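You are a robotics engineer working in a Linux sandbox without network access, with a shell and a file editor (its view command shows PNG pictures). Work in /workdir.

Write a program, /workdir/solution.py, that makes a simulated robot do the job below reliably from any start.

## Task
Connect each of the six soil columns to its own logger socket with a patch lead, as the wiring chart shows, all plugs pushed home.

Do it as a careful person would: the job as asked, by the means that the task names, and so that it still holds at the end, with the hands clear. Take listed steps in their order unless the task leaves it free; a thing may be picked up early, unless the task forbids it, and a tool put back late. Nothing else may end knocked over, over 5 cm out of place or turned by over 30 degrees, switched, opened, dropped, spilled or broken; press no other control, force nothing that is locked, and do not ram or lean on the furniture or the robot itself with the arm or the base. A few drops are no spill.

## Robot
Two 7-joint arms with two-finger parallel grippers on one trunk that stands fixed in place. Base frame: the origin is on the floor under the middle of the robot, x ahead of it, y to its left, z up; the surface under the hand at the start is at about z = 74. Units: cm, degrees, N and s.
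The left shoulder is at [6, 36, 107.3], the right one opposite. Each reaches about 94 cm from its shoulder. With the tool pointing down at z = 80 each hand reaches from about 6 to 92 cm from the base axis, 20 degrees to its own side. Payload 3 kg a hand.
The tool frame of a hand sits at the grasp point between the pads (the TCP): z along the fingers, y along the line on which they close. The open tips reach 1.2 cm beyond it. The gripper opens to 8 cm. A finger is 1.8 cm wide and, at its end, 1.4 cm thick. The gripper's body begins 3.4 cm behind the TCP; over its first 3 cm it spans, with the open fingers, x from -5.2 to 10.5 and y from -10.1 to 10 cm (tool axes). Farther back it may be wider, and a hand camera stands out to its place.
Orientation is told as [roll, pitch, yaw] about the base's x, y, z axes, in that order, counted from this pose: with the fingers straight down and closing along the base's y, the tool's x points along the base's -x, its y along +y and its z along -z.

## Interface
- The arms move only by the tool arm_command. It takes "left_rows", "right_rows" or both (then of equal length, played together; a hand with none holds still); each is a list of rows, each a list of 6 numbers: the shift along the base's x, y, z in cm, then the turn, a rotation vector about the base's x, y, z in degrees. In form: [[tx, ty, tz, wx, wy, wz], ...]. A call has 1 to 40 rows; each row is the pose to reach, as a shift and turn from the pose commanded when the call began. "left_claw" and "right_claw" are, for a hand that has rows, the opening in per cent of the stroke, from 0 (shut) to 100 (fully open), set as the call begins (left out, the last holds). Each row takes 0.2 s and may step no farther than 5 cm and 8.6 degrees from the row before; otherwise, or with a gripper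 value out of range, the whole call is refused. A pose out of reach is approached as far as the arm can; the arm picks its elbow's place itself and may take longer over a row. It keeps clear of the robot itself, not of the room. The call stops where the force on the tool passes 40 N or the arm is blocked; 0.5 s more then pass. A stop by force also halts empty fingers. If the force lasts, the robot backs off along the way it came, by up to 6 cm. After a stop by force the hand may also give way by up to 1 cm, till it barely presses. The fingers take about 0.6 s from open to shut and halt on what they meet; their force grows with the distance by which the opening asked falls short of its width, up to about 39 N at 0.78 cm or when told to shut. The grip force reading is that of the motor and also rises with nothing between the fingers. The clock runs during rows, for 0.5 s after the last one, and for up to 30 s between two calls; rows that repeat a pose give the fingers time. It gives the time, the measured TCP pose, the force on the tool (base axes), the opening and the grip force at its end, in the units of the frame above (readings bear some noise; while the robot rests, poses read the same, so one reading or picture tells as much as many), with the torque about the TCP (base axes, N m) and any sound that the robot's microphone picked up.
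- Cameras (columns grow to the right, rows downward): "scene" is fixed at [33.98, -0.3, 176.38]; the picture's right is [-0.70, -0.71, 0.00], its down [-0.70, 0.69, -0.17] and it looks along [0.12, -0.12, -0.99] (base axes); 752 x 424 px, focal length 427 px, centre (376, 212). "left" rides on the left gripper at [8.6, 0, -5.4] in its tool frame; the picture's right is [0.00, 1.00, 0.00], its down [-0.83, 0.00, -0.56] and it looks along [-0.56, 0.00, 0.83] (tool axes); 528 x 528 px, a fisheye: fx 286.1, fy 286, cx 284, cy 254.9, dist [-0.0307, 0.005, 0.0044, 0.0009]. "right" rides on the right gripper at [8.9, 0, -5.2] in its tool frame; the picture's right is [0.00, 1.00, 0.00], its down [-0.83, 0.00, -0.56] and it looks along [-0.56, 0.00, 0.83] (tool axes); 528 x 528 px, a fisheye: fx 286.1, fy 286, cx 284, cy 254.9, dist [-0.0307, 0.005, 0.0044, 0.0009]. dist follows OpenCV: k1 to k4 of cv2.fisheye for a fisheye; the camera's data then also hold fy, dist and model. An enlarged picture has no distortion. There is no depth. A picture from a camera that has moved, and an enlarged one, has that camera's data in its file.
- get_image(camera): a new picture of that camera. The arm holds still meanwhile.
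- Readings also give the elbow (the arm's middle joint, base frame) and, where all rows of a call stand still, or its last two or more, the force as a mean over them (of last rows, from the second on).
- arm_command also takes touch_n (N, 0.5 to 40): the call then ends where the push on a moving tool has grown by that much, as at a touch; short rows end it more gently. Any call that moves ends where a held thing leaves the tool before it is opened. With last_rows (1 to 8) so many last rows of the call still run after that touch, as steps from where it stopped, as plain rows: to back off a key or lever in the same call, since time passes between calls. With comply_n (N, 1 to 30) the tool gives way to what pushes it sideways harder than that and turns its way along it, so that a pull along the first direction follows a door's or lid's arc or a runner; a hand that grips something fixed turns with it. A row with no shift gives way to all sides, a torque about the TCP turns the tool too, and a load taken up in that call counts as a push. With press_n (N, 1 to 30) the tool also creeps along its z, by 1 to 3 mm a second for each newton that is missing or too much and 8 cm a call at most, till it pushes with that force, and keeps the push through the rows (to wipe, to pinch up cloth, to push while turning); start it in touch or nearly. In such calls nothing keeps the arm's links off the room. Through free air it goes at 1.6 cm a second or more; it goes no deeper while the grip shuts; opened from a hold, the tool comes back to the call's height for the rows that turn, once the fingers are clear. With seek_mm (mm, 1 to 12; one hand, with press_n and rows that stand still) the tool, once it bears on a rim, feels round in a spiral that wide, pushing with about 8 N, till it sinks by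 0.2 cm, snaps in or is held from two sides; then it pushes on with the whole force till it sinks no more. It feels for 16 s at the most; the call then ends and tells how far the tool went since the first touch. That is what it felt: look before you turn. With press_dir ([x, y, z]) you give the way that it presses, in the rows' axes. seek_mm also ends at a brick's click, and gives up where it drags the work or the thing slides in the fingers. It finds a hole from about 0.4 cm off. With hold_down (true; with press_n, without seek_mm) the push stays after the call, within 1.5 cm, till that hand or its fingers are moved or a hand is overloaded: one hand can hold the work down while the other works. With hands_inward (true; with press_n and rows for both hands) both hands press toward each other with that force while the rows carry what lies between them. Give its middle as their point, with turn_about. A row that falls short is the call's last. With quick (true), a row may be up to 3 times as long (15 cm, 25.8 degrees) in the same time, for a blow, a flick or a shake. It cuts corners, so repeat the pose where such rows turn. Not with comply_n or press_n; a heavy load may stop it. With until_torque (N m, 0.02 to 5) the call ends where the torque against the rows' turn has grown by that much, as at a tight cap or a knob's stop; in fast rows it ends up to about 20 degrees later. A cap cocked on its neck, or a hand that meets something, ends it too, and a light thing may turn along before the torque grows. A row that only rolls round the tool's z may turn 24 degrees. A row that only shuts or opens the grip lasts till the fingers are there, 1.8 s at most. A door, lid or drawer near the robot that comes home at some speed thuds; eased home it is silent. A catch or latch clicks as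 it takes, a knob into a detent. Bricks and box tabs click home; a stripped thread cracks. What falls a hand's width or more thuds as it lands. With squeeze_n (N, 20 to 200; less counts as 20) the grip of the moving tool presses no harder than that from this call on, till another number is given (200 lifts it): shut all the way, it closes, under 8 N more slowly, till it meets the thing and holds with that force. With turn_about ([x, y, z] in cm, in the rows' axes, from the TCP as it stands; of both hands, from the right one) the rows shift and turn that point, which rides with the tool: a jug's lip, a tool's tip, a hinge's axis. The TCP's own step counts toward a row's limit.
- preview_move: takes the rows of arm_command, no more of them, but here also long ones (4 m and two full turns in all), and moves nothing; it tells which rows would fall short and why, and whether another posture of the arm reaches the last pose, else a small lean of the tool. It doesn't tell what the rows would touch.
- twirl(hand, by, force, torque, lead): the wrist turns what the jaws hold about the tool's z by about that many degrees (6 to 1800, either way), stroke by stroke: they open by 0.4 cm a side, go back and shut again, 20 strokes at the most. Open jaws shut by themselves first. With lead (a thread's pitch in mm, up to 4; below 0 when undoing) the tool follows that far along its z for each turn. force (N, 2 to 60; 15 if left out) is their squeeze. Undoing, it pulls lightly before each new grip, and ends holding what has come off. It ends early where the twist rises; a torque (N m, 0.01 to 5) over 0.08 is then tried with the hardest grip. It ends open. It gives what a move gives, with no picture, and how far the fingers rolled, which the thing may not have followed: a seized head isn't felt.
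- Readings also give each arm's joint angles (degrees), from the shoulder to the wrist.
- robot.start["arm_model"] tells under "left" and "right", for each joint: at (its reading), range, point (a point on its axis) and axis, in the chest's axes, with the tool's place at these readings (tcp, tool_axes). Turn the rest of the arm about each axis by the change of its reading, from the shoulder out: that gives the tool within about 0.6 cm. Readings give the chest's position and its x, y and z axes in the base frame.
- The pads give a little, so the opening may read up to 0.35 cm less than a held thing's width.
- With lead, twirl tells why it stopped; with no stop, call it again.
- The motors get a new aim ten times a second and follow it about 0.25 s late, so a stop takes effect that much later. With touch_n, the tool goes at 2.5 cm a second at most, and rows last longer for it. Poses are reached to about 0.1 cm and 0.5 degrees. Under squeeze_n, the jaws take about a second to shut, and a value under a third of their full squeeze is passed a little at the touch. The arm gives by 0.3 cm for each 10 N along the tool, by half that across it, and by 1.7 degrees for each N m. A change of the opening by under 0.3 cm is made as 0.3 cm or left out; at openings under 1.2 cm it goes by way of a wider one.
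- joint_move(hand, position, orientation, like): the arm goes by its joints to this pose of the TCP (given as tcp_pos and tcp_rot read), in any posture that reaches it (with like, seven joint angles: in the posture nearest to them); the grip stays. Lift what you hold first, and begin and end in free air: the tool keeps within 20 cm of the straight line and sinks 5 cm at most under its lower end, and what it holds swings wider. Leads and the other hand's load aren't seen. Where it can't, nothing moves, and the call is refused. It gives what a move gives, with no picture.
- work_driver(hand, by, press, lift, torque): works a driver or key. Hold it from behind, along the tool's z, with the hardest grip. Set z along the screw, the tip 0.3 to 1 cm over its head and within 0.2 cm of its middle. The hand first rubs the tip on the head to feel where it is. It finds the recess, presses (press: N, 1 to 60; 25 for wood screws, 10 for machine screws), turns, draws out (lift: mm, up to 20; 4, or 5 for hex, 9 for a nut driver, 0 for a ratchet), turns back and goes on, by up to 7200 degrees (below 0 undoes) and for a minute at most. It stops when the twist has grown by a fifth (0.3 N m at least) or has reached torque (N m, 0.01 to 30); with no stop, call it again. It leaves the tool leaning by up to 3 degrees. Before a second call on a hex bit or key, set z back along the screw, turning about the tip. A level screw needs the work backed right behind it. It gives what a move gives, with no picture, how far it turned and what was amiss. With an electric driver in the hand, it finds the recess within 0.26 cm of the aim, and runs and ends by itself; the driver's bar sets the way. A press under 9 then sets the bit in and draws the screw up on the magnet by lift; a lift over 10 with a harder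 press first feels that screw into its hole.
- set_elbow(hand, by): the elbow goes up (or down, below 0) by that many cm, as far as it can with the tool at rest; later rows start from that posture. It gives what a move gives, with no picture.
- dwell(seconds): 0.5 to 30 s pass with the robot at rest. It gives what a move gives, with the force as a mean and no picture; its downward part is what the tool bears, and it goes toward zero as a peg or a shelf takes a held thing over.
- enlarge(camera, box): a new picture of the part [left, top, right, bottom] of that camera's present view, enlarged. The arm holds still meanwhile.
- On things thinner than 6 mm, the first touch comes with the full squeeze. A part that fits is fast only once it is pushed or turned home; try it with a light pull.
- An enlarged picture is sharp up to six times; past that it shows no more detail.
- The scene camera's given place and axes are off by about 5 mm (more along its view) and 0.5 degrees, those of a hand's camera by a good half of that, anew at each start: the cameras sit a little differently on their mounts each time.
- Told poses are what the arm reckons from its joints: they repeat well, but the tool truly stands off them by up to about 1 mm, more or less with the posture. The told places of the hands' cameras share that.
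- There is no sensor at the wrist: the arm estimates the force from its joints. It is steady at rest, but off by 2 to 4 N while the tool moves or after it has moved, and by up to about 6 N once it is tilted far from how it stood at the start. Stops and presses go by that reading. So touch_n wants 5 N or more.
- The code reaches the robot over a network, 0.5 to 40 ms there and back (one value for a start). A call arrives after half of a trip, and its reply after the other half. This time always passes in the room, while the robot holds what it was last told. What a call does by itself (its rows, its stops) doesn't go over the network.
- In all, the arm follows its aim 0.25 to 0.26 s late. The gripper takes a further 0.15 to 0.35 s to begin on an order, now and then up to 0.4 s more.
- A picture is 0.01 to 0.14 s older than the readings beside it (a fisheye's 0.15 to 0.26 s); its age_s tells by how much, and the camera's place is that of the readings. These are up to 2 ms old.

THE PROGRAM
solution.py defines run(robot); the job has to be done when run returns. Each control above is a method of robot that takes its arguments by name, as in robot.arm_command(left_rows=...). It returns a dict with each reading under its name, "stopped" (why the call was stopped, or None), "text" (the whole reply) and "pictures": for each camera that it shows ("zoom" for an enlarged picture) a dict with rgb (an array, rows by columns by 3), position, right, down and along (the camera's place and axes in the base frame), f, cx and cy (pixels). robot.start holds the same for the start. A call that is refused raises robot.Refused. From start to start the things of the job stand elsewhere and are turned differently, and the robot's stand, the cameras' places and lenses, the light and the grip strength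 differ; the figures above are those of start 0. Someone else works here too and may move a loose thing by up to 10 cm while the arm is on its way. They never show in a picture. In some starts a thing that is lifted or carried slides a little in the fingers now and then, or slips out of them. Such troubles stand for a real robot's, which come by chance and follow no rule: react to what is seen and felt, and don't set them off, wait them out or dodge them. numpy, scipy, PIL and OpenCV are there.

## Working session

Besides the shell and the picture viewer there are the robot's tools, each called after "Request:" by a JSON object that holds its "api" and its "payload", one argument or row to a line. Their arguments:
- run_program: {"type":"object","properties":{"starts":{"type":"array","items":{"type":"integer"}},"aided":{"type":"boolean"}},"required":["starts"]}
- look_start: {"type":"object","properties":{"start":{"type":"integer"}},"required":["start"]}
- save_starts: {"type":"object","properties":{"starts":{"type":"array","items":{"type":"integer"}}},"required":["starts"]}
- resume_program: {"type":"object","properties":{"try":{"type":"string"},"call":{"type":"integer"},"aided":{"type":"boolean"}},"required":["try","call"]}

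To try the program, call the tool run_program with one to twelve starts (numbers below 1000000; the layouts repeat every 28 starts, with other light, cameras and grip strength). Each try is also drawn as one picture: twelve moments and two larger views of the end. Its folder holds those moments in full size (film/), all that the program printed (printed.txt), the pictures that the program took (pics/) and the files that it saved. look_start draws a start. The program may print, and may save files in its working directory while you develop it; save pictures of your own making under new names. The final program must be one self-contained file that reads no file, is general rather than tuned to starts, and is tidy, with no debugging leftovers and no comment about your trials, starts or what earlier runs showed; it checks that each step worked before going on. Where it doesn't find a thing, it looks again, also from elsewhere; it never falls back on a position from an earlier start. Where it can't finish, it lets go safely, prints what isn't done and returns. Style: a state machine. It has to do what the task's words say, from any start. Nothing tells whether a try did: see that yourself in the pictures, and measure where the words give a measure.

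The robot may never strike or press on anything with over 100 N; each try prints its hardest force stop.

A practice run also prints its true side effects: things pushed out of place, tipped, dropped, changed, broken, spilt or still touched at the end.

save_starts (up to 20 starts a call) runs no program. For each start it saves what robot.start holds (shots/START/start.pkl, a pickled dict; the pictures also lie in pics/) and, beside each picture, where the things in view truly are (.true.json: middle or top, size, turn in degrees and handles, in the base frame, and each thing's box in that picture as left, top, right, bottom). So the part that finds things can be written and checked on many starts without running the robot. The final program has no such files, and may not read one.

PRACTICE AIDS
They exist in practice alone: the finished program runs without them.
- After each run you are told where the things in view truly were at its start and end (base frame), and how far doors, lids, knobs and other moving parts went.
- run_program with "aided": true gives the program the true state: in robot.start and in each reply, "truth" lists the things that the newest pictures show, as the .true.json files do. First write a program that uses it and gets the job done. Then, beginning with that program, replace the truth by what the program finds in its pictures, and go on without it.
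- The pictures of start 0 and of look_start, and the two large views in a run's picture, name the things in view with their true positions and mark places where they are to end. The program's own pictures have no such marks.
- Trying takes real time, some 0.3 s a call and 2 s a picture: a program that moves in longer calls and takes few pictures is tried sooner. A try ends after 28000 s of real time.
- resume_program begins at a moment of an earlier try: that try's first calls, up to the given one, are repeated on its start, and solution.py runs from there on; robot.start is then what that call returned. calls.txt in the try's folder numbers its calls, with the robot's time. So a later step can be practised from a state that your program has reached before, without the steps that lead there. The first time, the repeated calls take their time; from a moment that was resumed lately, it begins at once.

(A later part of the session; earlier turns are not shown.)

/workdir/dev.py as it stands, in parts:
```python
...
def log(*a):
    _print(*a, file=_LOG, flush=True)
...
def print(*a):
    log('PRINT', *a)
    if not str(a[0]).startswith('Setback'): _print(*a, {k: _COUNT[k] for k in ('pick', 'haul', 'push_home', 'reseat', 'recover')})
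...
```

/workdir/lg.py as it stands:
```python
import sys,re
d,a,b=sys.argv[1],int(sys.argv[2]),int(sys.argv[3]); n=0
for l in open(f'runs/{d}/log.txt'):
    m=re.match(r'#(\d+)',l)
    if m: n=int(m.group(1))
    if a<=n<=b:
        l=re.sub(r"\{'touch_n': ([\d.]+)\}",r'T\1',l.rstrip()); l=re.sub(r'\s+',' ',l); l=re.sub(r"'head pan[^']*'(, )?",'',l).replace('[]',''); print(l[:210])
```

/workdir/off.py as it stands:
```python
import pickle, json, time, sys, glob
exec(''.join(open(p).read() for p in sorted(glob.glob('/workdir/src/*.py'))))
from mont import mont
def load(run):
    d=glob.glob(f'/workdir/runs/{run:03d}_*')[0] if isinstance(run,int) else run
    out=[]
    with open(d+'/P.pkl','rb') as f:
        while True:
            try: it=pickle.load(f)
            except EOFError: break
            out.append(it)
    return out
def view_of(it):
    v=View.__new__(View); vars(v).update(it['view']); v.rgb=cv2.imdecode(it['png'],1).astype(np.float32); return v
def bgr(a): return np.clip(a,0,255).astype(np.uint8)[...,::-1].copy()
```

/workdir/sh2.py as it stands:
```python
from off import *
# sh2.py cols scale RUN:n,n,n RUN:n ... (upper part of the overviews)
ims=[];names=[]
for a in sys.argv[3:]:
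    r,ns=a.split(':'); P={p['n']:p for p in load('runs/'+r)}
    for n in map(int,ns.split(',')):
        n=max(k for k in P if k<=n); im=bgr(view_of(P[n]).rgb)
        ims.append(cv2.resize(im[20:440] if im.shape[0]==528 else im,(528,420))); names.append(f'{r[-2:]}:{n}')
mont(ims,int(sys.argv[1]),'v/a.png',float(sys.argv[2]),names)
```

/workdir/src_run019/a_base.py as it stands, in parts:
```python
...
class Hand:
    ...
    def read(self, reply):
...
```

```bash
cd /workdir && cat > t39.py <<'E'
import re,glob,numpy as np,sys
rows=[]
def parse(l):
    m=re.search(r'-> \[([^\]]*)\] y(\S+) t(\S+) F \[([^\]]*)\]',l); return np.array(m[1].split(),float),float(m[2]),float(m[3]),np.array(m[4].split(),float)
for d in sorted(glob.glob('runs/01[6789]_*')+glob.glob('runs/02*')):
    try: L=open(d+'/log.txt').read().split('\n')
    except: continue
    for i,l in enumerate(L):
        if l.startswith('#') and 'seek_mm' in l:
            fit=[float(x) for x in re.findall(r'-?\d+\.?\d*',L[i-2])]
            if 'fit_plug' not in L[i-2]: continue
            p0,y0,t0,f0=parse(L[i-1]); p1,y1,t1,f1=parse(l)
            pd=[float(x) for x in re.search(r"press_dir': \[([^\]]*)",l)[1].split(',')]; ry=np.degrees(np.arctan2(pd[1],pd[0]))
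            later=[]
            for l2 in L[i+1:]:
                if l2.startswith('== release') or l2.startswith('!!'): break
                if 'push_home n' in l2: later.append(l2)
            side=1 if ' l insert' in l else -1
            rows.append((d[5:],l.split()[0],'SNAP' in l,any('SNAP' in x for x in later),fit[0],fit[1],fit[2],t1-t0,(y1-ry)*side,(p1-p0)[1]*side,(p1-p0)[2],(p1-p0)[0],side*(p0[1]-36*side),len(later)))
import collections
for run in sorted({r[0][:3] for r in rows}):
    R=[r for r in rows if r[0][:3]==run]; ns=[r for r in R if not r[2]]
    print(run,len(R),'no snap in seek',len(ns),'then snapped',sum(r[3] for r in ns))
A=np.array([r[2:] for r in rows],float)
names='along rise pitch dtilt yaw dy dz dx yrel'.split()
for k,n in enumerate(names):
    x=A[:,2+k]; s=A[:,0]>0
    q=np.percentile(x,[0,5,20,40,60,80,95,100])
    print(n.ljust(6),'snap',x[s].mean().round(2),x[s].std().round(2),'no',x[~s].mean().round(2),x[~s].std().round(2),'| rate by bin',[(round(float(a),2),round(float((~s)[(x>=a)&(x<=b)].mean()),2)) for a,b in zip(q,q[1:])])
if len(sys.argv)>1:
    for r in rows:
        if not r[2] and r[0][:3] in sys.argv[1:]: print(r[:4],np.round(r[4:],2))
E
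python3 t39.py 018 019
```

```text
016 139 no snap in seek 15 then snapped 12
017 132 no snap in seek 14 then snapped 14
018 144 no snap in seek 21 then snapped 19
019 142 no snap in seek 19 then snapped 2
along  snap 0.1 0.14 no 0.09 0.15 | rate by bin [(-0.4, 0.21), (-0.14, 0.08), (0.0, 0.15), (0.06, 0.15), (0.12, 0.1), (0.2, 0.11), (0.35, 0.17)]
rise   snap 0.02 0.16 no -0.03 0.18 | rate by bin [(-0.68, 0.12), (-0.29, 0.23), (-0.15, 0.18), (0.03, 0.09), (0.1, 0.04), (0.14, 0.03), (0.2, 0.26)]
pitch  snap 0.98 0.99 no -0.42 1.85 | rate by bin [(-3.92, 0.71), (-1.38, 0.24), (0.11, 0.1), (0.69, 0.04), (1.09, 0.09), (1.49, 0.05), (2.66, 0.07)]
dtilt  snap -1.77 0.97 no -1.81 1.11 | rate by bin [(-8.9, 0.14), (-3.6, 0.23), (-2.2, 0.1), (-1.8, 0.07), (-1.4, 0.04), (-1.1, 0.16), (-0.7, 0.39)]
yaw    snap 0.03 0.26 no -0.07 0.66 | rate by bin [(-2.08, 0.39), (-0.42, 0.14), (-0.19, 0.07), (-0.05, 0.06), (0.11, 0.12), (0.25, 0.12), (0.51, 0.29)]
dy     snap -0.02 0.07 no -0.02 0.08 | rate by bin [(-0.29, 0.14), (-0.14, 0.14), (-0.08, 0.11), (-0.04, 0.12), (-0.0, 0.08), (0.04, 0.16), (0.1, 0.17)]
dz     snap 0.1 0.08 no 0.09 0.11 | rate by bin [(-0.23, 0.29), (-0.03, 0.13), (0.04, 0.11), (0.09, 0.07), (0.12, 0.11), (0.16, 0.13), (0.23, 0.17)]
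dx     snap 2.44 0.17 no 2.08 0.22 | rate by bin [(1.64, 0.93), (2.02, 0.36), (2.24, 0.03), (2.36, 0.05), (2.46, 0.02), (2.57, 0.01), (2.71, 0.0)]
yrel   snap -19.95 15.87 no -19.52 17.76 | rate by bin [(-51.24, 0.14), (-46.09, 0.17), (-35.03, 0.11), (-24.55, 0.07), (-16.05, 0.14), (-5.94, 0.13), (7.56, 0.18)]
('018_start66', '#273', False, True) [ 3.000e-01 -1.700e-01 -1.120e+00 -1.900e+00 -2.200e-01 -2.000e-02
 -3.000e-02  2.070e+00 -4.361e+01  3.000e+00]
('018_start67', '#319', False, True) [  0.05   0.24  -1.26  -0.7    0.19  -0.03   0.12   2.12 -11.48   3.  ]
('018_start67', '#342', False, True) [  0.04   0.1    1.51  -2.    -1.41   0.05   0.2    1.83 -28.78   3.  ]
('018_start68', '#108', False, True) [  0.1   -0.     0.62  -1.8   -0.33   0.09   0.08   2.38 -13.18   3.  ]
('018_start68', '#146', False, False) [  0.1   -0.28  -1.05  -2.4    0.97   0.     0.07   2.13 -46.29   2.  ]
('018_start68', '#329', False, True) [ 0.05 -0.02  1.26 -0.9   0.33 -0.15  0.17  2.39 11.18  3.  ]
('018_start68', '#351', False, True) [  0.12  -0.17  -2.5   -1.1   -0.07  -0.15   0.1    2.17 -22.01   3.  ]
('018_start69', '#125', False, True) [  0.06  -0.17  -3.23  -1.6   -0.89   0.07  -0.05   1.9  -36.21   3.  ]
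('018_start69', '#264', False, True) [ 0.11 -0.15 -2.75 -1.7  -0.11 -0.    0.    1.91  1.07  3.  ]
('018_start69', '#332', False, True) [ 0.14 -0.21  0.08 -4.3   0.09 -0.07  0.1   2.22 -7.39  3.  ]
('018_start71', '#163', False, True) [ 0.2  -0.28 -0.53 -2.3   0.31  0.01  0.06  2.39  7.5   3.  ]
('018_start72', '#268', False, True) [ 0.02 -0.26  1.05 -4.    0.25 -0.    0.1   2.2  16.06  3.  ]
('018_start73', '#84', False, True) [  0.14  -0.48  -3.34  -6.1   -0.14  -0.08  -0.04   2.13 -13.34   3.  ]
('018_start73', '#163', False, True) [ 8.000e-02 -2.000e-02  6.700e-01 -2.000e+00  1.600e-01 -9.000e-02
  4.000e-02  2.230e+00 -2.074e+01  3.000e+00]
('018_start74', '#66', False, True) [  0.2   -0.15   0.09  -3.6    0.78  -0.08   0.16   2.26 -44.48   2.  ]
('018_start74', '#224', False, True) [ 4.800e-01 -3.000e-02  1.200e+00 -2.200e+00  1.520e+00 -4.000e-02
  1.500e-01  1.990e+00 -3.866e+01  3.000e+00]
('018_start75', '#272', False, False) [ 4.400e-01 -3.000e-02 -3.860e+00 -6.000e-01 -2.900e-01  6.000e-02
  2.000e-02  2.150e+00 -4.865e+01  2.000e+00]
('018_start76', '#63', False, True) [ -0.16   0.05  -0.05  -1.     0.12  -0.04   0.05   2.03 -19.98   3.  ]
('018_start76', '#187', False, True) [ 4.200e-01  6.000e-02  1.490e+00 -1.500e+00  5.200e-01 -1.000e-02
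  1.400e-01  2.170e+00 -2.881e+01  3.000e+00]
('018_start77', '#82', False, True) [  0.1   -0.     0.17  -2.7    0.13  -0.12   0.16   2.08 -44.49   3.  ]
('018_start77', '#350', False, True) [ 1.000e-02 -2.000e-02 -1.400e-01 -7.000e-01  1.700e-01 -6.000e-02
 -2.300e-01  2.640e+00 -3.121e+01  3.000e+00]
('019_start78', '#144', False, False) [  0.22   0.16  -1.79  -1.3   -0.27  -0.1   -0.05   2.01 -27.14   6.  ]
('019_start78', '#269', False, False) [  0.24   0.12  -1.29  -1.     0.07  -0.08   0.09   2.11 -48.55   6.  ]
('019_start79', '#167', False, False) [ 0.02  0.28 -2.59 -0.4   0.03 -0.12  0.11  1.91  2.54  6.  ]
('019_start80', '#194', False, False) [ 1.900e-01  3.000e-02  1.300e+00 -3.300e+00 -1.130e+00  1.700e-01
  1.200e-01  2.170e+00 -3.887e+01  6.000e+00]
('019_start80', '#336', False, False) [ 1.800e-01 -8.000e-02 -2.560e+00 -6.000e-01 -3.700e-01  1.100e-01
 -1.000e-02  2.200e+00 -2.213e+01  6.000e+00]
('019_start80', '#399', False, False) [  0.39   0.08   1.45  -2.1    0.33   0.08   0.17   2.13 -14.76   6.  ]
('019_start81', '#123', False, False) [ 0.01 -0.26 -1.58 -2.1   0.19 -0.01  0.03  2.15 -8.08  6.  ]
('019_start81', '#310', False, False) [ 0.13 -0.19 -2.08 -1.   -1.49 -0.16 -0.08  1.84  6.13  6.  ]
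('019_start81', '#366', False, True) [  0.27   0.25   1.4   -0.4   -0.69  -0.06   0.12   1.86 -27.05   4.  ]
('019_start83', '#90', False, False) [ 3.400e-01  5.000e-02  1.270e+00 -3.000e+00  4.400e-01  1.000e-02
  2.100e-01  2.130e+00 -1.347e+01  6.000e+00]
('019_start85', '#106', False, False) [ 0.08 -0.25 -1.68 -1.8   0.03  0.05 -0.1   2.37 10.98  6.  ]
('019_start85', '#327', False, False) [  0.07   0.26  -2.66  -0.1    1.87  -0.03   0.04   1.81 -21.53   6.  ]
('019_start86', '#133', False, False) [ 3.500e-01  9.000e-02 -8.000e-02 -3.400e+00 -8.600e-01 -1.000e-02
  2.900e-01  2.150e+00 -3.697e+01  6.000e+00]
('019_start86', '#303', False, False) [  0.07   0.09   0.86  -1.9    0.86   0.09   0.3    2.13 -38.7    6.  ]
('019_start88', '#138', False, False) [ 0.09  0.11  0.68 -2.8  -1.32 -0.06  0.15  2.15  1.17  6.  ]
('019_start88', '#326', False, False) [ 0.17 -0.24  0.65 -2.9  -2.08  0.18  0.03  1.96 -3.13  6.  ]
('019_start88', '#381', False, False) [  0.06   0.32  -3.9   -0.3   -0.28   0.06  -0.05   1.82 -36.24   6.  ]
('019_start88', '#481', False, False) [  0.27   0.08  -1.46  -1.     0.12   0.09   0.04   2.08 -28.9    6.  ]
('019_start89', '#243', False, True) [ 2.000e-01  1.500e-01  8.600e-01 -1.000e+00 -6.000e-02 -1.000e-02
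  1.700e-01  1.920e+00 -2.949e+01  4.000e+00]
```

```bash
cd /workdir && python3 lg.py 019_start86 165 186 | cut -c1-200; python3 sh2.py 3 1.0 019_start86:33,120,166,168,170,179,182,184,190
```

```text
#165 t403 l retire<overview<survey n16 -> [ 62.98 9.83 100.02] y0.0 t-14.8 F [-0.4 -1.4 -1.9] gap 8.0
#166 pic l overview<survey
 loose_plugs (([49.46, -0.74, 74.6], 69.00, 0.73, 0.00), ([53.16, -2.05, 74.6], 73.00, 0.39, 0.00))
 is_covered True
 is_covered False
 is_hemmed_in True
== haul yellow socket 10 plug ([-21.9, -22.1, 0.6], 99.00, 0.89)
 is_hemmed_in True
 choose_cable_grip (right, ([51.79, -6.54, 75.18], 70.00, 0.00), 1.40, ([51.79, -6.54, 74.6], 70.00, 4.70), 70.00)
#167 t408 l retire<park<use n16 -> [ 39.99 49.96 108. ] y-0.2 t-0.1 F [-1.3 1.4 -1.3] gap 8.0
 choose_laying (([59.71, -3.11, 82.7], 74.84, 0.00), ([58.48, -7.65, 76.58], 74.84, 0.00))
#168 t412 r locate_cable<haul n19 gap>1.4 -> [47.56 -5.02 83.21] y70.0 t0.1 F [ 0.8 -0.4 0.9] gap 1.4
#169 pic r close_map<locate_cable<haul
#170 t415 r locate_cable<haul n10 gap>1.4 -> [51.75 -6.59 83.13] y70.0 t0.1 F [ 0.4 0.7 -0.3] gap 1.4
#171 pic r close_map<locate_cable<haul
 locate_cable [51.7, -6.5, 74.65]
#172 t416 r grasp<haul n4 -> [51.69 -6.45 78.2 ] y70.0 t-0.2 F [ 0.6 0.5 -1.6] gap 1.4
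#173 t418 r grasp<haul n8 T7.0 -> [51.78 -6.47 75.65] y70.0 t0.1 F [-0.3 0.3 0.3] gap 1.4
#174 t420 r grasp<haul n7 T7.0 -> [51.64 -6.5 75.26] y69.9 t-0.1 F [-0.4 1.5 1.8] gap 1.4
#175 t422 r set_gap<grasp<haul n6 gap>0.0 -> [51.56 -6.44 75.25] y70.0 t-0.1 F [-3. 0.7 3.4] gap 0.2
#176 t426 r draw_out<haul n4 T10.0 -> [ 49.06 -13.48 75.91] y69.9 t-0.1 F [-1.2 2.7 -1.7] gap 0.2
#177 t436 r haul n9 T10.0 -> [59.76 -3.11 82.67] y74.8 t0.1 F [-0.4 0.7 -1.9] gap 0.2 ['heard: thud']
#178 t440 r haul n4 T10.0 -> [58.51 -7.65 76.61] y74.8 t0.2 F [-2.1 1. -0.7] gap 0.2
#179 t442 r set_gap<let_go<haul n6 gap>8.0 -> [58.51 -7.65 76.62] y74.8 t0.2 F [-2.3 1.1 -0.3] gap 8.0
#180 t447 r hover<let_go<haul n5 T10.0 -> [58.47 -7.62 86.15] y74.8 t0.2 F [-2.2 0.3 -2.6] gap 8.0 ['heard: thud, thud']
#181 pic r snagged_finger<let_go<haul
 snagged_finger 0
== survey yellow socket 10 plug ([-21.9, -22.1, 0.6], 99.00, 0.89)
#182 t451 r retire<overview<survey n16 -> [62.98 -3.11 99.97] y0.1 t-15.1 F [-0.6 0.8 -1.6] gap 8.0
#183 pic r overview<survey
 loose_plugs ()
#184 t453 r retire<overview<survey n8 -> [ 62.93 -15.17 100.04] y-0.4 t-15.1 F [-0.3 -0.3 -1.3] gap 8.0
#185 pic r overview<survey
 loose_plugs ()
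#186 t457 r retire<park<use n15 -> [ 39.97 -49.99 108.05] y0.2 t-0.1 F [ 0.1 0.6 -1.2] gap 8.0
```

View /workdir/v/a.png

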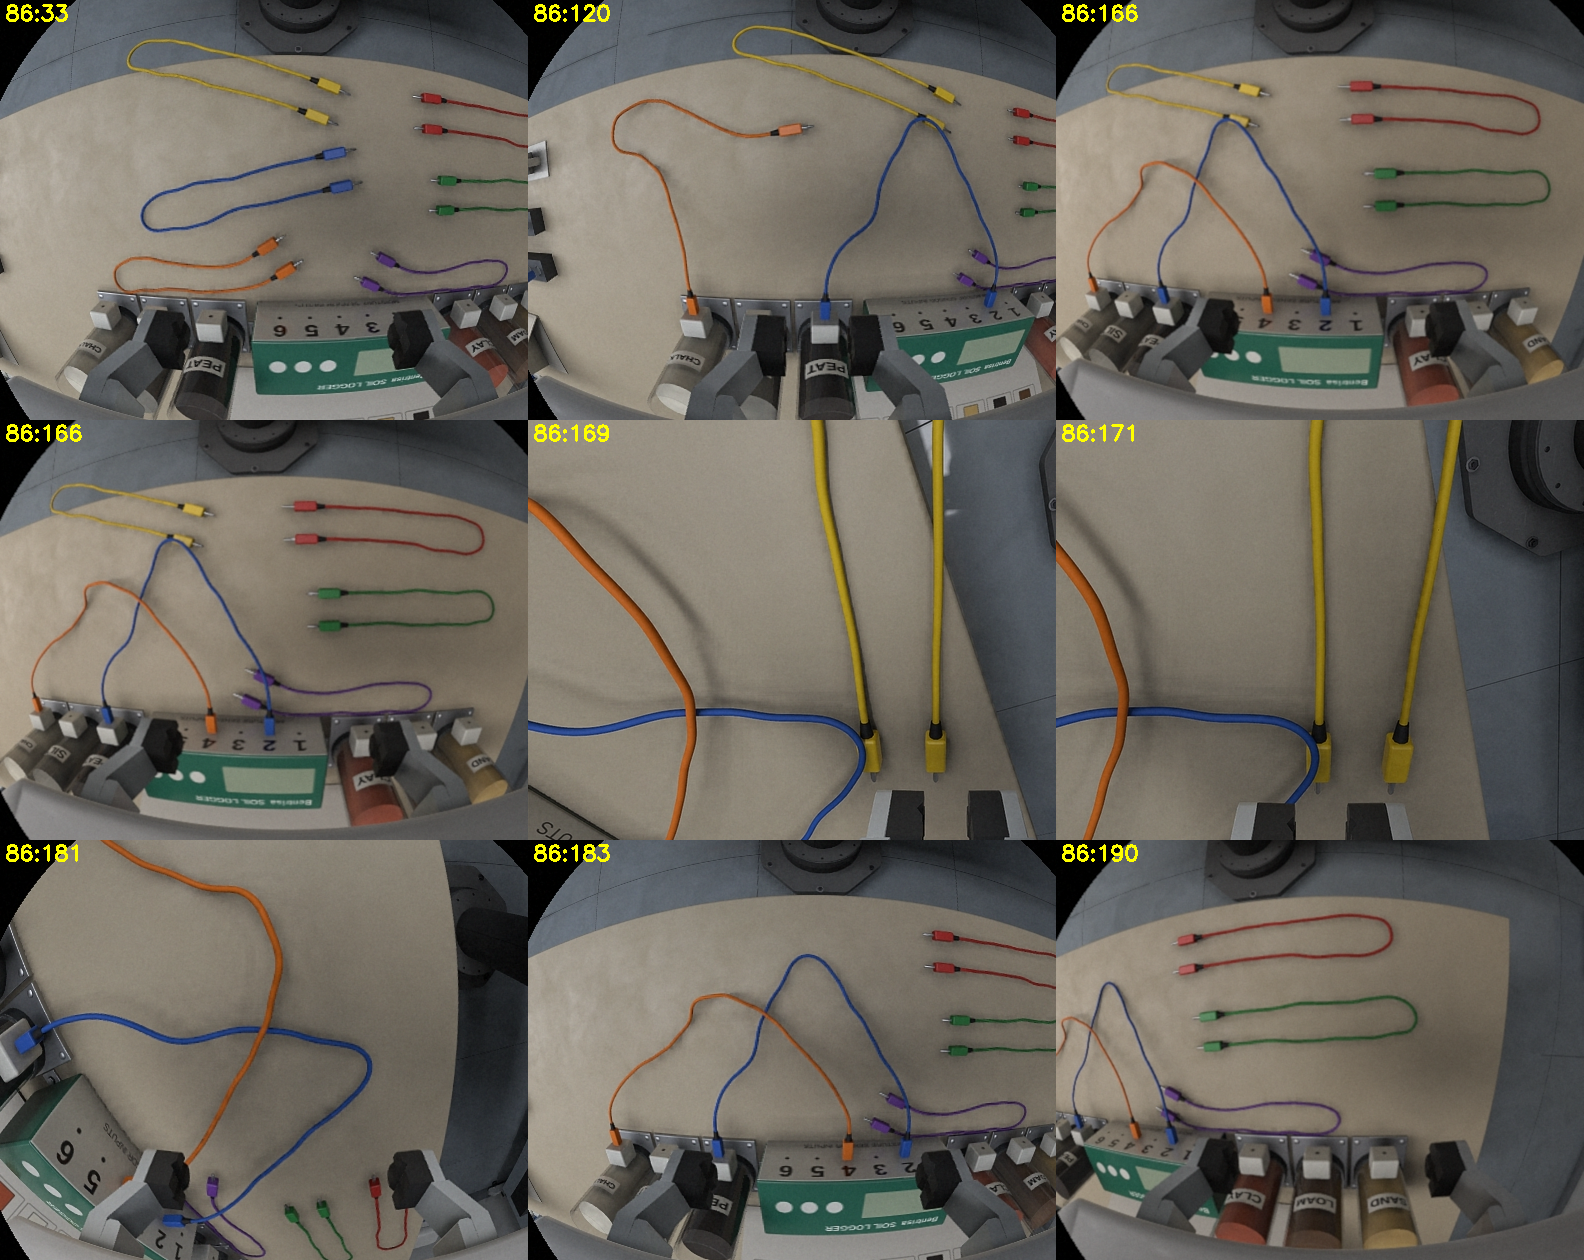

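```bash
cd /workdir && python3 lg.py 019_start85 100 113 | cut -c1-150; grep "^#106 " runs/019_start85/log.txt | cut -c200-; python3 st.py 019_start79 019_start81 019_start82 019_start88 019_start80
```

```text
#100 t249 r hover<pick n3 T10.0 -> [ 57.04 -20.49 79.92] y111.0 t22.0 F [ 0.4 0.6 -1.1] gap 1.1
#101 pic r snagged_finger<pick
 snagged_finger 0
== carry orange socket 11 plug ([-15.7, -8.1, 0.6], 110.00, 0.82)
#102 t264 r carry n20 T10.0 -> [ 64.34 -47.03 83.49] y-0.3 t21.9 F [ 1.1 -0.5 -0.5] gap 1.1
== insert orange socket 11 plug ([-15.7, -8.1, 0.6], 110.00, 0.82)
#103 t267 r insert n5 T10.0 -> [ 65.83 -46.98 79.55] y-0.6 t22.0 F [ 2.4 -0.1 -0.6] gap 1.1
#104 pic r insert
 fit_plug ([0.08, -0.25, -1.68], 0.69)
#105 t268 r insert n4 T10.0 -> [ 67.41 -46.98 79.94] y-0.1 t22.0 F [ 1.7 0.3 -1.5] gap 1.1
#106 t273 r insert n5 {'press_n': 29.0, 'press_dir': [0.9999786948201993, -0.006527626344296041, 0.0], 'seek_mm': 6} -> [ 69.78 -47.03 79.84] y-0.4 t2
== push_home orange socket 11 plug ([-15.7, -8.1, 0.6], 110.00, 0.82)
#107 t276 r push_home n8 -> [ 69.79 -47.03 79.85] y-0.4 t19.7 F [-19.5 0.4 -0.2] gap 1.08
#108 t278 r push_home n8 -> [ 69.8 -47.03 79.85] y-0.5 t19.5 F [-22.7 -0.3 -1.3] gap 1.08
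#109 t280 r push_home n8 -> [ 69.8 -47.03 79.85] y-0.5 t19.3 F [-25.3 0.4 -0.4] gap 1.08
#110 t282 r push_home n8 -> [ 69.81 -47.03 79.85] y-0.6 t19.2 F [-28.6 -0.4 -1.1] gap 1.08
#111 t284 r push_home n8 -> [ 69.81 -47.03 79.85] y-0.6 t19.1 F [-28.3 -0.5 -1.3] gap 1.08
#112 t285 r push_home n3 -> [ 69.83 -47.04 79.81] y-0.3 t20.0 F [-1.2 0.8 -1. ] gap 1.08
== release orange socket 11 plug ([-15.7, -8.1, 0.6], 110.00, 0.82)
#113 t287 r set_gap<let_go<release n6 gap>2.3 -> [ 69.92 -47.05 79.85] y-0.3 t20.0 F [ 2. 0.1 -0.8] gap 2.28
5 (right hand): it sank and bears again, or is held fro ['the right tool went since the first touch: [0.85, 0.01, -0.07]']  
##### 019_start79

@33 pick bl9 (-17,1,97°,.56) ff ok
@55 pick bl1 (-20,-7,85°,.56) f ok
@78 haul or11 [71,-24,104°] [67,-25,103°]  r L27 h0.3
@93 pick or11 (-18,-22,99°,.79) ff ok
@115 pick or3 (-24,-25,114°,.78) f ok
@138 haul ye10 [56,-25,90°] [55,-21,69°] ff r L30 h0.2
@153 pick ye10 (-18,-4,93°,.75) ff ok
@153 reseat ye10 [59,-15,92°] ff ok
@195 pick ye5 (-23,-11,110°,.75) f ok
@217 haul pu8 [70,6,-124°] [73,4,-127°]  !!217 there is no place to take the purple cable
@222 haul pu8 [70,6,-123°] [73,3,-123°]  l L5 h0.5
@239 pick pu8 (-19,18,-125°,.72) f !!243 the fingers met something on the way down
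@250 pick pu8 (-19,18,-122°,.72) f !!254 the fingers met something on the way down
@260 haul pu8 [59,6,-129°] [73,4,-121°] f l L27 !!265 the purple cable is no longer where it was seen
@270 haul pu8 [58,6,-129°] [73,3,-119°] f l L25 h1.7
@285 haul gr6 [59,-5,-77°] [63,-4,-88°] ff l L27 h0.2
@301 pick gr6 (-18,3,-93°,.83) ff ok
@325 pick gr2 (-26,3,-89°,.82) f ok
@347 haul re7 [53,2,-124°] [52,3,-119°] CC l L20 h0.2
@364 pick re7 (-22,12,-114°,.78) ff ok
@386 pick re0 (-25,15,-145°,.76) f ok
@411 haul pu8 [53,10,-158°] [50,21,-168°] ff l L27 h3.3 !!419 the fingers closed to 0.0 cm, not on the purple cable alone
@426 pick pu8 (-24,22,-150°,.71) ff ok
@452 haul pu4 [50,21,-175°] f l L5 h0.7
@467 pick pu4 (-24,16,-129°,.78) f ok
##### 019_start81

@33 haul pu8 [67,-1,-56°] [70,1,-57°]  l L27 h0.2
@49 pick pu8 (-15,-3,-103°,.71) ff ok
@71 pick pu4 (-22,0,-71°,.85) f ok
@95 haul re6 [49,-4,-115°] [45,-3,-104°] ff l L27 h0.3
@110 pick re6 (-20,2,-113°,.83) ff ok
@110 reseat re6 [52,-6,-110°] ff ok
@151 pick re2 (-32,18,-169°,.68) f ok
@176 haul gr7 [53,4,-72°] [57,5,-68°] Cf l L27 h0.2
@191 pick gr7 (-18,16,-102°,.86) ff ok
@213 pick gr0 (-28,19,-105°,.78) f ok
@237 pick bl9 (-13,-14,89°,.58) ff ok
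@259 pick bl1 (-16,-10,60°,.77) f ok
@282 haul or11 [63,-15,83°] [67,-15,81°]  r L28 h0.5
@297 pick or11 (-24,-2,104°,.81) Cf ok
@297 reseat or11 [48,-9,104°] Cf ok
@337 haul or3 [57,-7,92°] C r L5 h0.8
@353 pick or3 (-23,0,105°,.84) f ok
@378 haul ye10 [51,-23,69°] [50,-15,51°] ff r L5 h0.7 FORCE386
@393 pick ye10 (-22,-8,57°,.72) ff !!402 the right hand did not get to [ 64.5 -33.6  83.5]
@410 pick ye10 (-13,-10,27°,.66) ff !!421 the yellow plug has turned in the fingers
@431 haul ye10 [60,-15,55°] [61,-35,-32°] ff r L5 h0.8
@447 pick ye10 (-11,-25,-29°,.54) ff !!458 the yellow plug has turned in the fingers
@465 pick ye10 (-16,-1,73°,.79) ff ok
@489 haul ye5 [62,-34,-48°]  r L5 h1.8
@505 pick ye5 (-16,-37,-80°,.77) f ok
##### 019_start82

@33 pick bl9 (-19,-4,93°,.73) ff ok
@55 pick bl1 (-22,-5,96°,.72) f ok
@78 haul or11 [71,-19,93°] [67,-19,92°]  r L27 h0.3
@93 pick or11 (-18,-23,93°,.78) ff ok
@115 pick or3 (-26,-26,70°,.78) f ok
@138 haul ye10 [57,-26,74°] [55,-21,56°] ff r L8 h0.2
@154 pick ye10 (-21,-8,50°,.62) ff !!165 the yellow plug does not sit in the fingers
@172 pick ye10 (-12,-24,0°,.75) Cf ok
@194 haul ye5 [72,-33,68°]  r L12 h2.0 !!202 the fingers closed to 0.0 cm, not on the yellow cable alone
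@211 haul ye5 [68,-31,90°] C r L13 h0.7 !!220 the right hand did not get to [ 54.6 -18.2  91.1]
@232 haul ye5 [68,-30,86°]  r L14 h2.2
@247 pick ye5 (-13,-15,28°,.77) f ok
@269 haul pu8 [71,-8,-80°] [75,-8,-82°]  l L27 h0.2
@287 pick pu8 (-17,-3,-103°,.78) ff ok
@312 pick pu4 (-25,-2,-88°,.81) f ok
@334 pick re6 (-25,14,-92°,.83) ff ok
@357 pick re2 (-29,14,-91°,.81) f ok
@383 pick gr7 (-17,5,-73°,.92) ff ok
@406 pick gr0 (-19,2,-60°,.92) f ok
##### 019_start88

@45 haul or9 [54,-4,100°] [58,-3,100°] f r L27 h0.2
@60 pick or9 (-16,-8,110°,.77) ff ok
@85 pick or1 (-25,-12,94°,.72) f ok
@110 haul bl11 [53,-14,67°] [63,-15,54°] f r L28 h0.2
@125 pick bl11 (-18,-8,71°,.59) ff ok
@125 reseat bl11 [49,-10,73°] ff ok
@165 pick bl3 (-27,-10,90°,.55) f ok
@188 haul ye10 [48,-16,92°] [50,-18,-84°] CC r L28 h0.2
@203 pick ye10 (-22,-21,102°,.75) f ok
@226 pick ye5 (-14,-20,95°,.71) f ok
@248 pick gr8 (-17,3,-104°,.78) ff ok
@274 pick gr4 (-20,8,-90°,.87) f ok
@297 haul pu6 [58,7,-98°] [62,6,-93°]  l L27 h0.2
@313 pick pu6 (-24,-1,-107°,.83) Cf ok
@313 reseat pu6 [43,-2,-107°] Cf ok
@352 haul pu2 [50,0,-98°] C l L5 h1.0
@368 pick pu2 (-25,1,-119°,.84) f ok
@368 reseat pu2 [42,-2,-117°] f ok
@409 pick re7 (-20,12,-81°,.86) ff ok
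@433 pick re0 (-22,8,-70°,.54) f !!437 the fingers met something on the way down
@442 pick re0 (-22,8,-77°,.48) f !!446 the fingers met something on the way down
@452 haul re0 [45,6,-78°] f l L5 h0.2
@468 pick re0 (-23,-0,-93°,.85) f ok
@468 reseat re0 [44,-2,-90°] f ok
##### 019_start80

@33 pick gr8 (-13,13,-95°,.73) ff ok
@57 pick gr4 (-17,14,-81°,.88) f ok
@80 haul pu6 [64,-8,-67°] [68,-5,-79°]  l L28 h0.2
@96 pick pu6 (-13,20,-91°,.76) ff ok
@118 pick pu2 (-21,21,-99°,.87) f ok
@144 haul re7 [50,-7,-94°] [46,-6,-96°] ff l L27 h0.2
@159 pick re7 (-17,17,-93°,.83) ff ok
@181 pick re0 (-24,17,-93°,.86) f ok
@181 reseat re0 [48,5,-90°] f ok
@224 pick bl9 (-16,-11,74°,.57) ff ok
@247 pick bl1 (-20,-10,81°,.65) f ok
@272 haul or11 [70,-30,-102°] [67,-29,77°]  r L28 h0.3
@287 pick or11 (-17,-4,147°,.75) ff !!294 the fingers closed to 0.0 cm, not on the orange plug alone
@300 pick or11 (-24,-3,98°,.78) ff ok
@322 pick or3 (-19,-6,102°,.73) f ok
@322 reseat or3 [53,-18,99°] f ok
@363 pick ye10 (-21,-16,110°,.78) ff ok
@386 pick ye5 (-23,-16,87°,.74) f ok
@386 reseat ye5 [49,-28,85°] f ok
```

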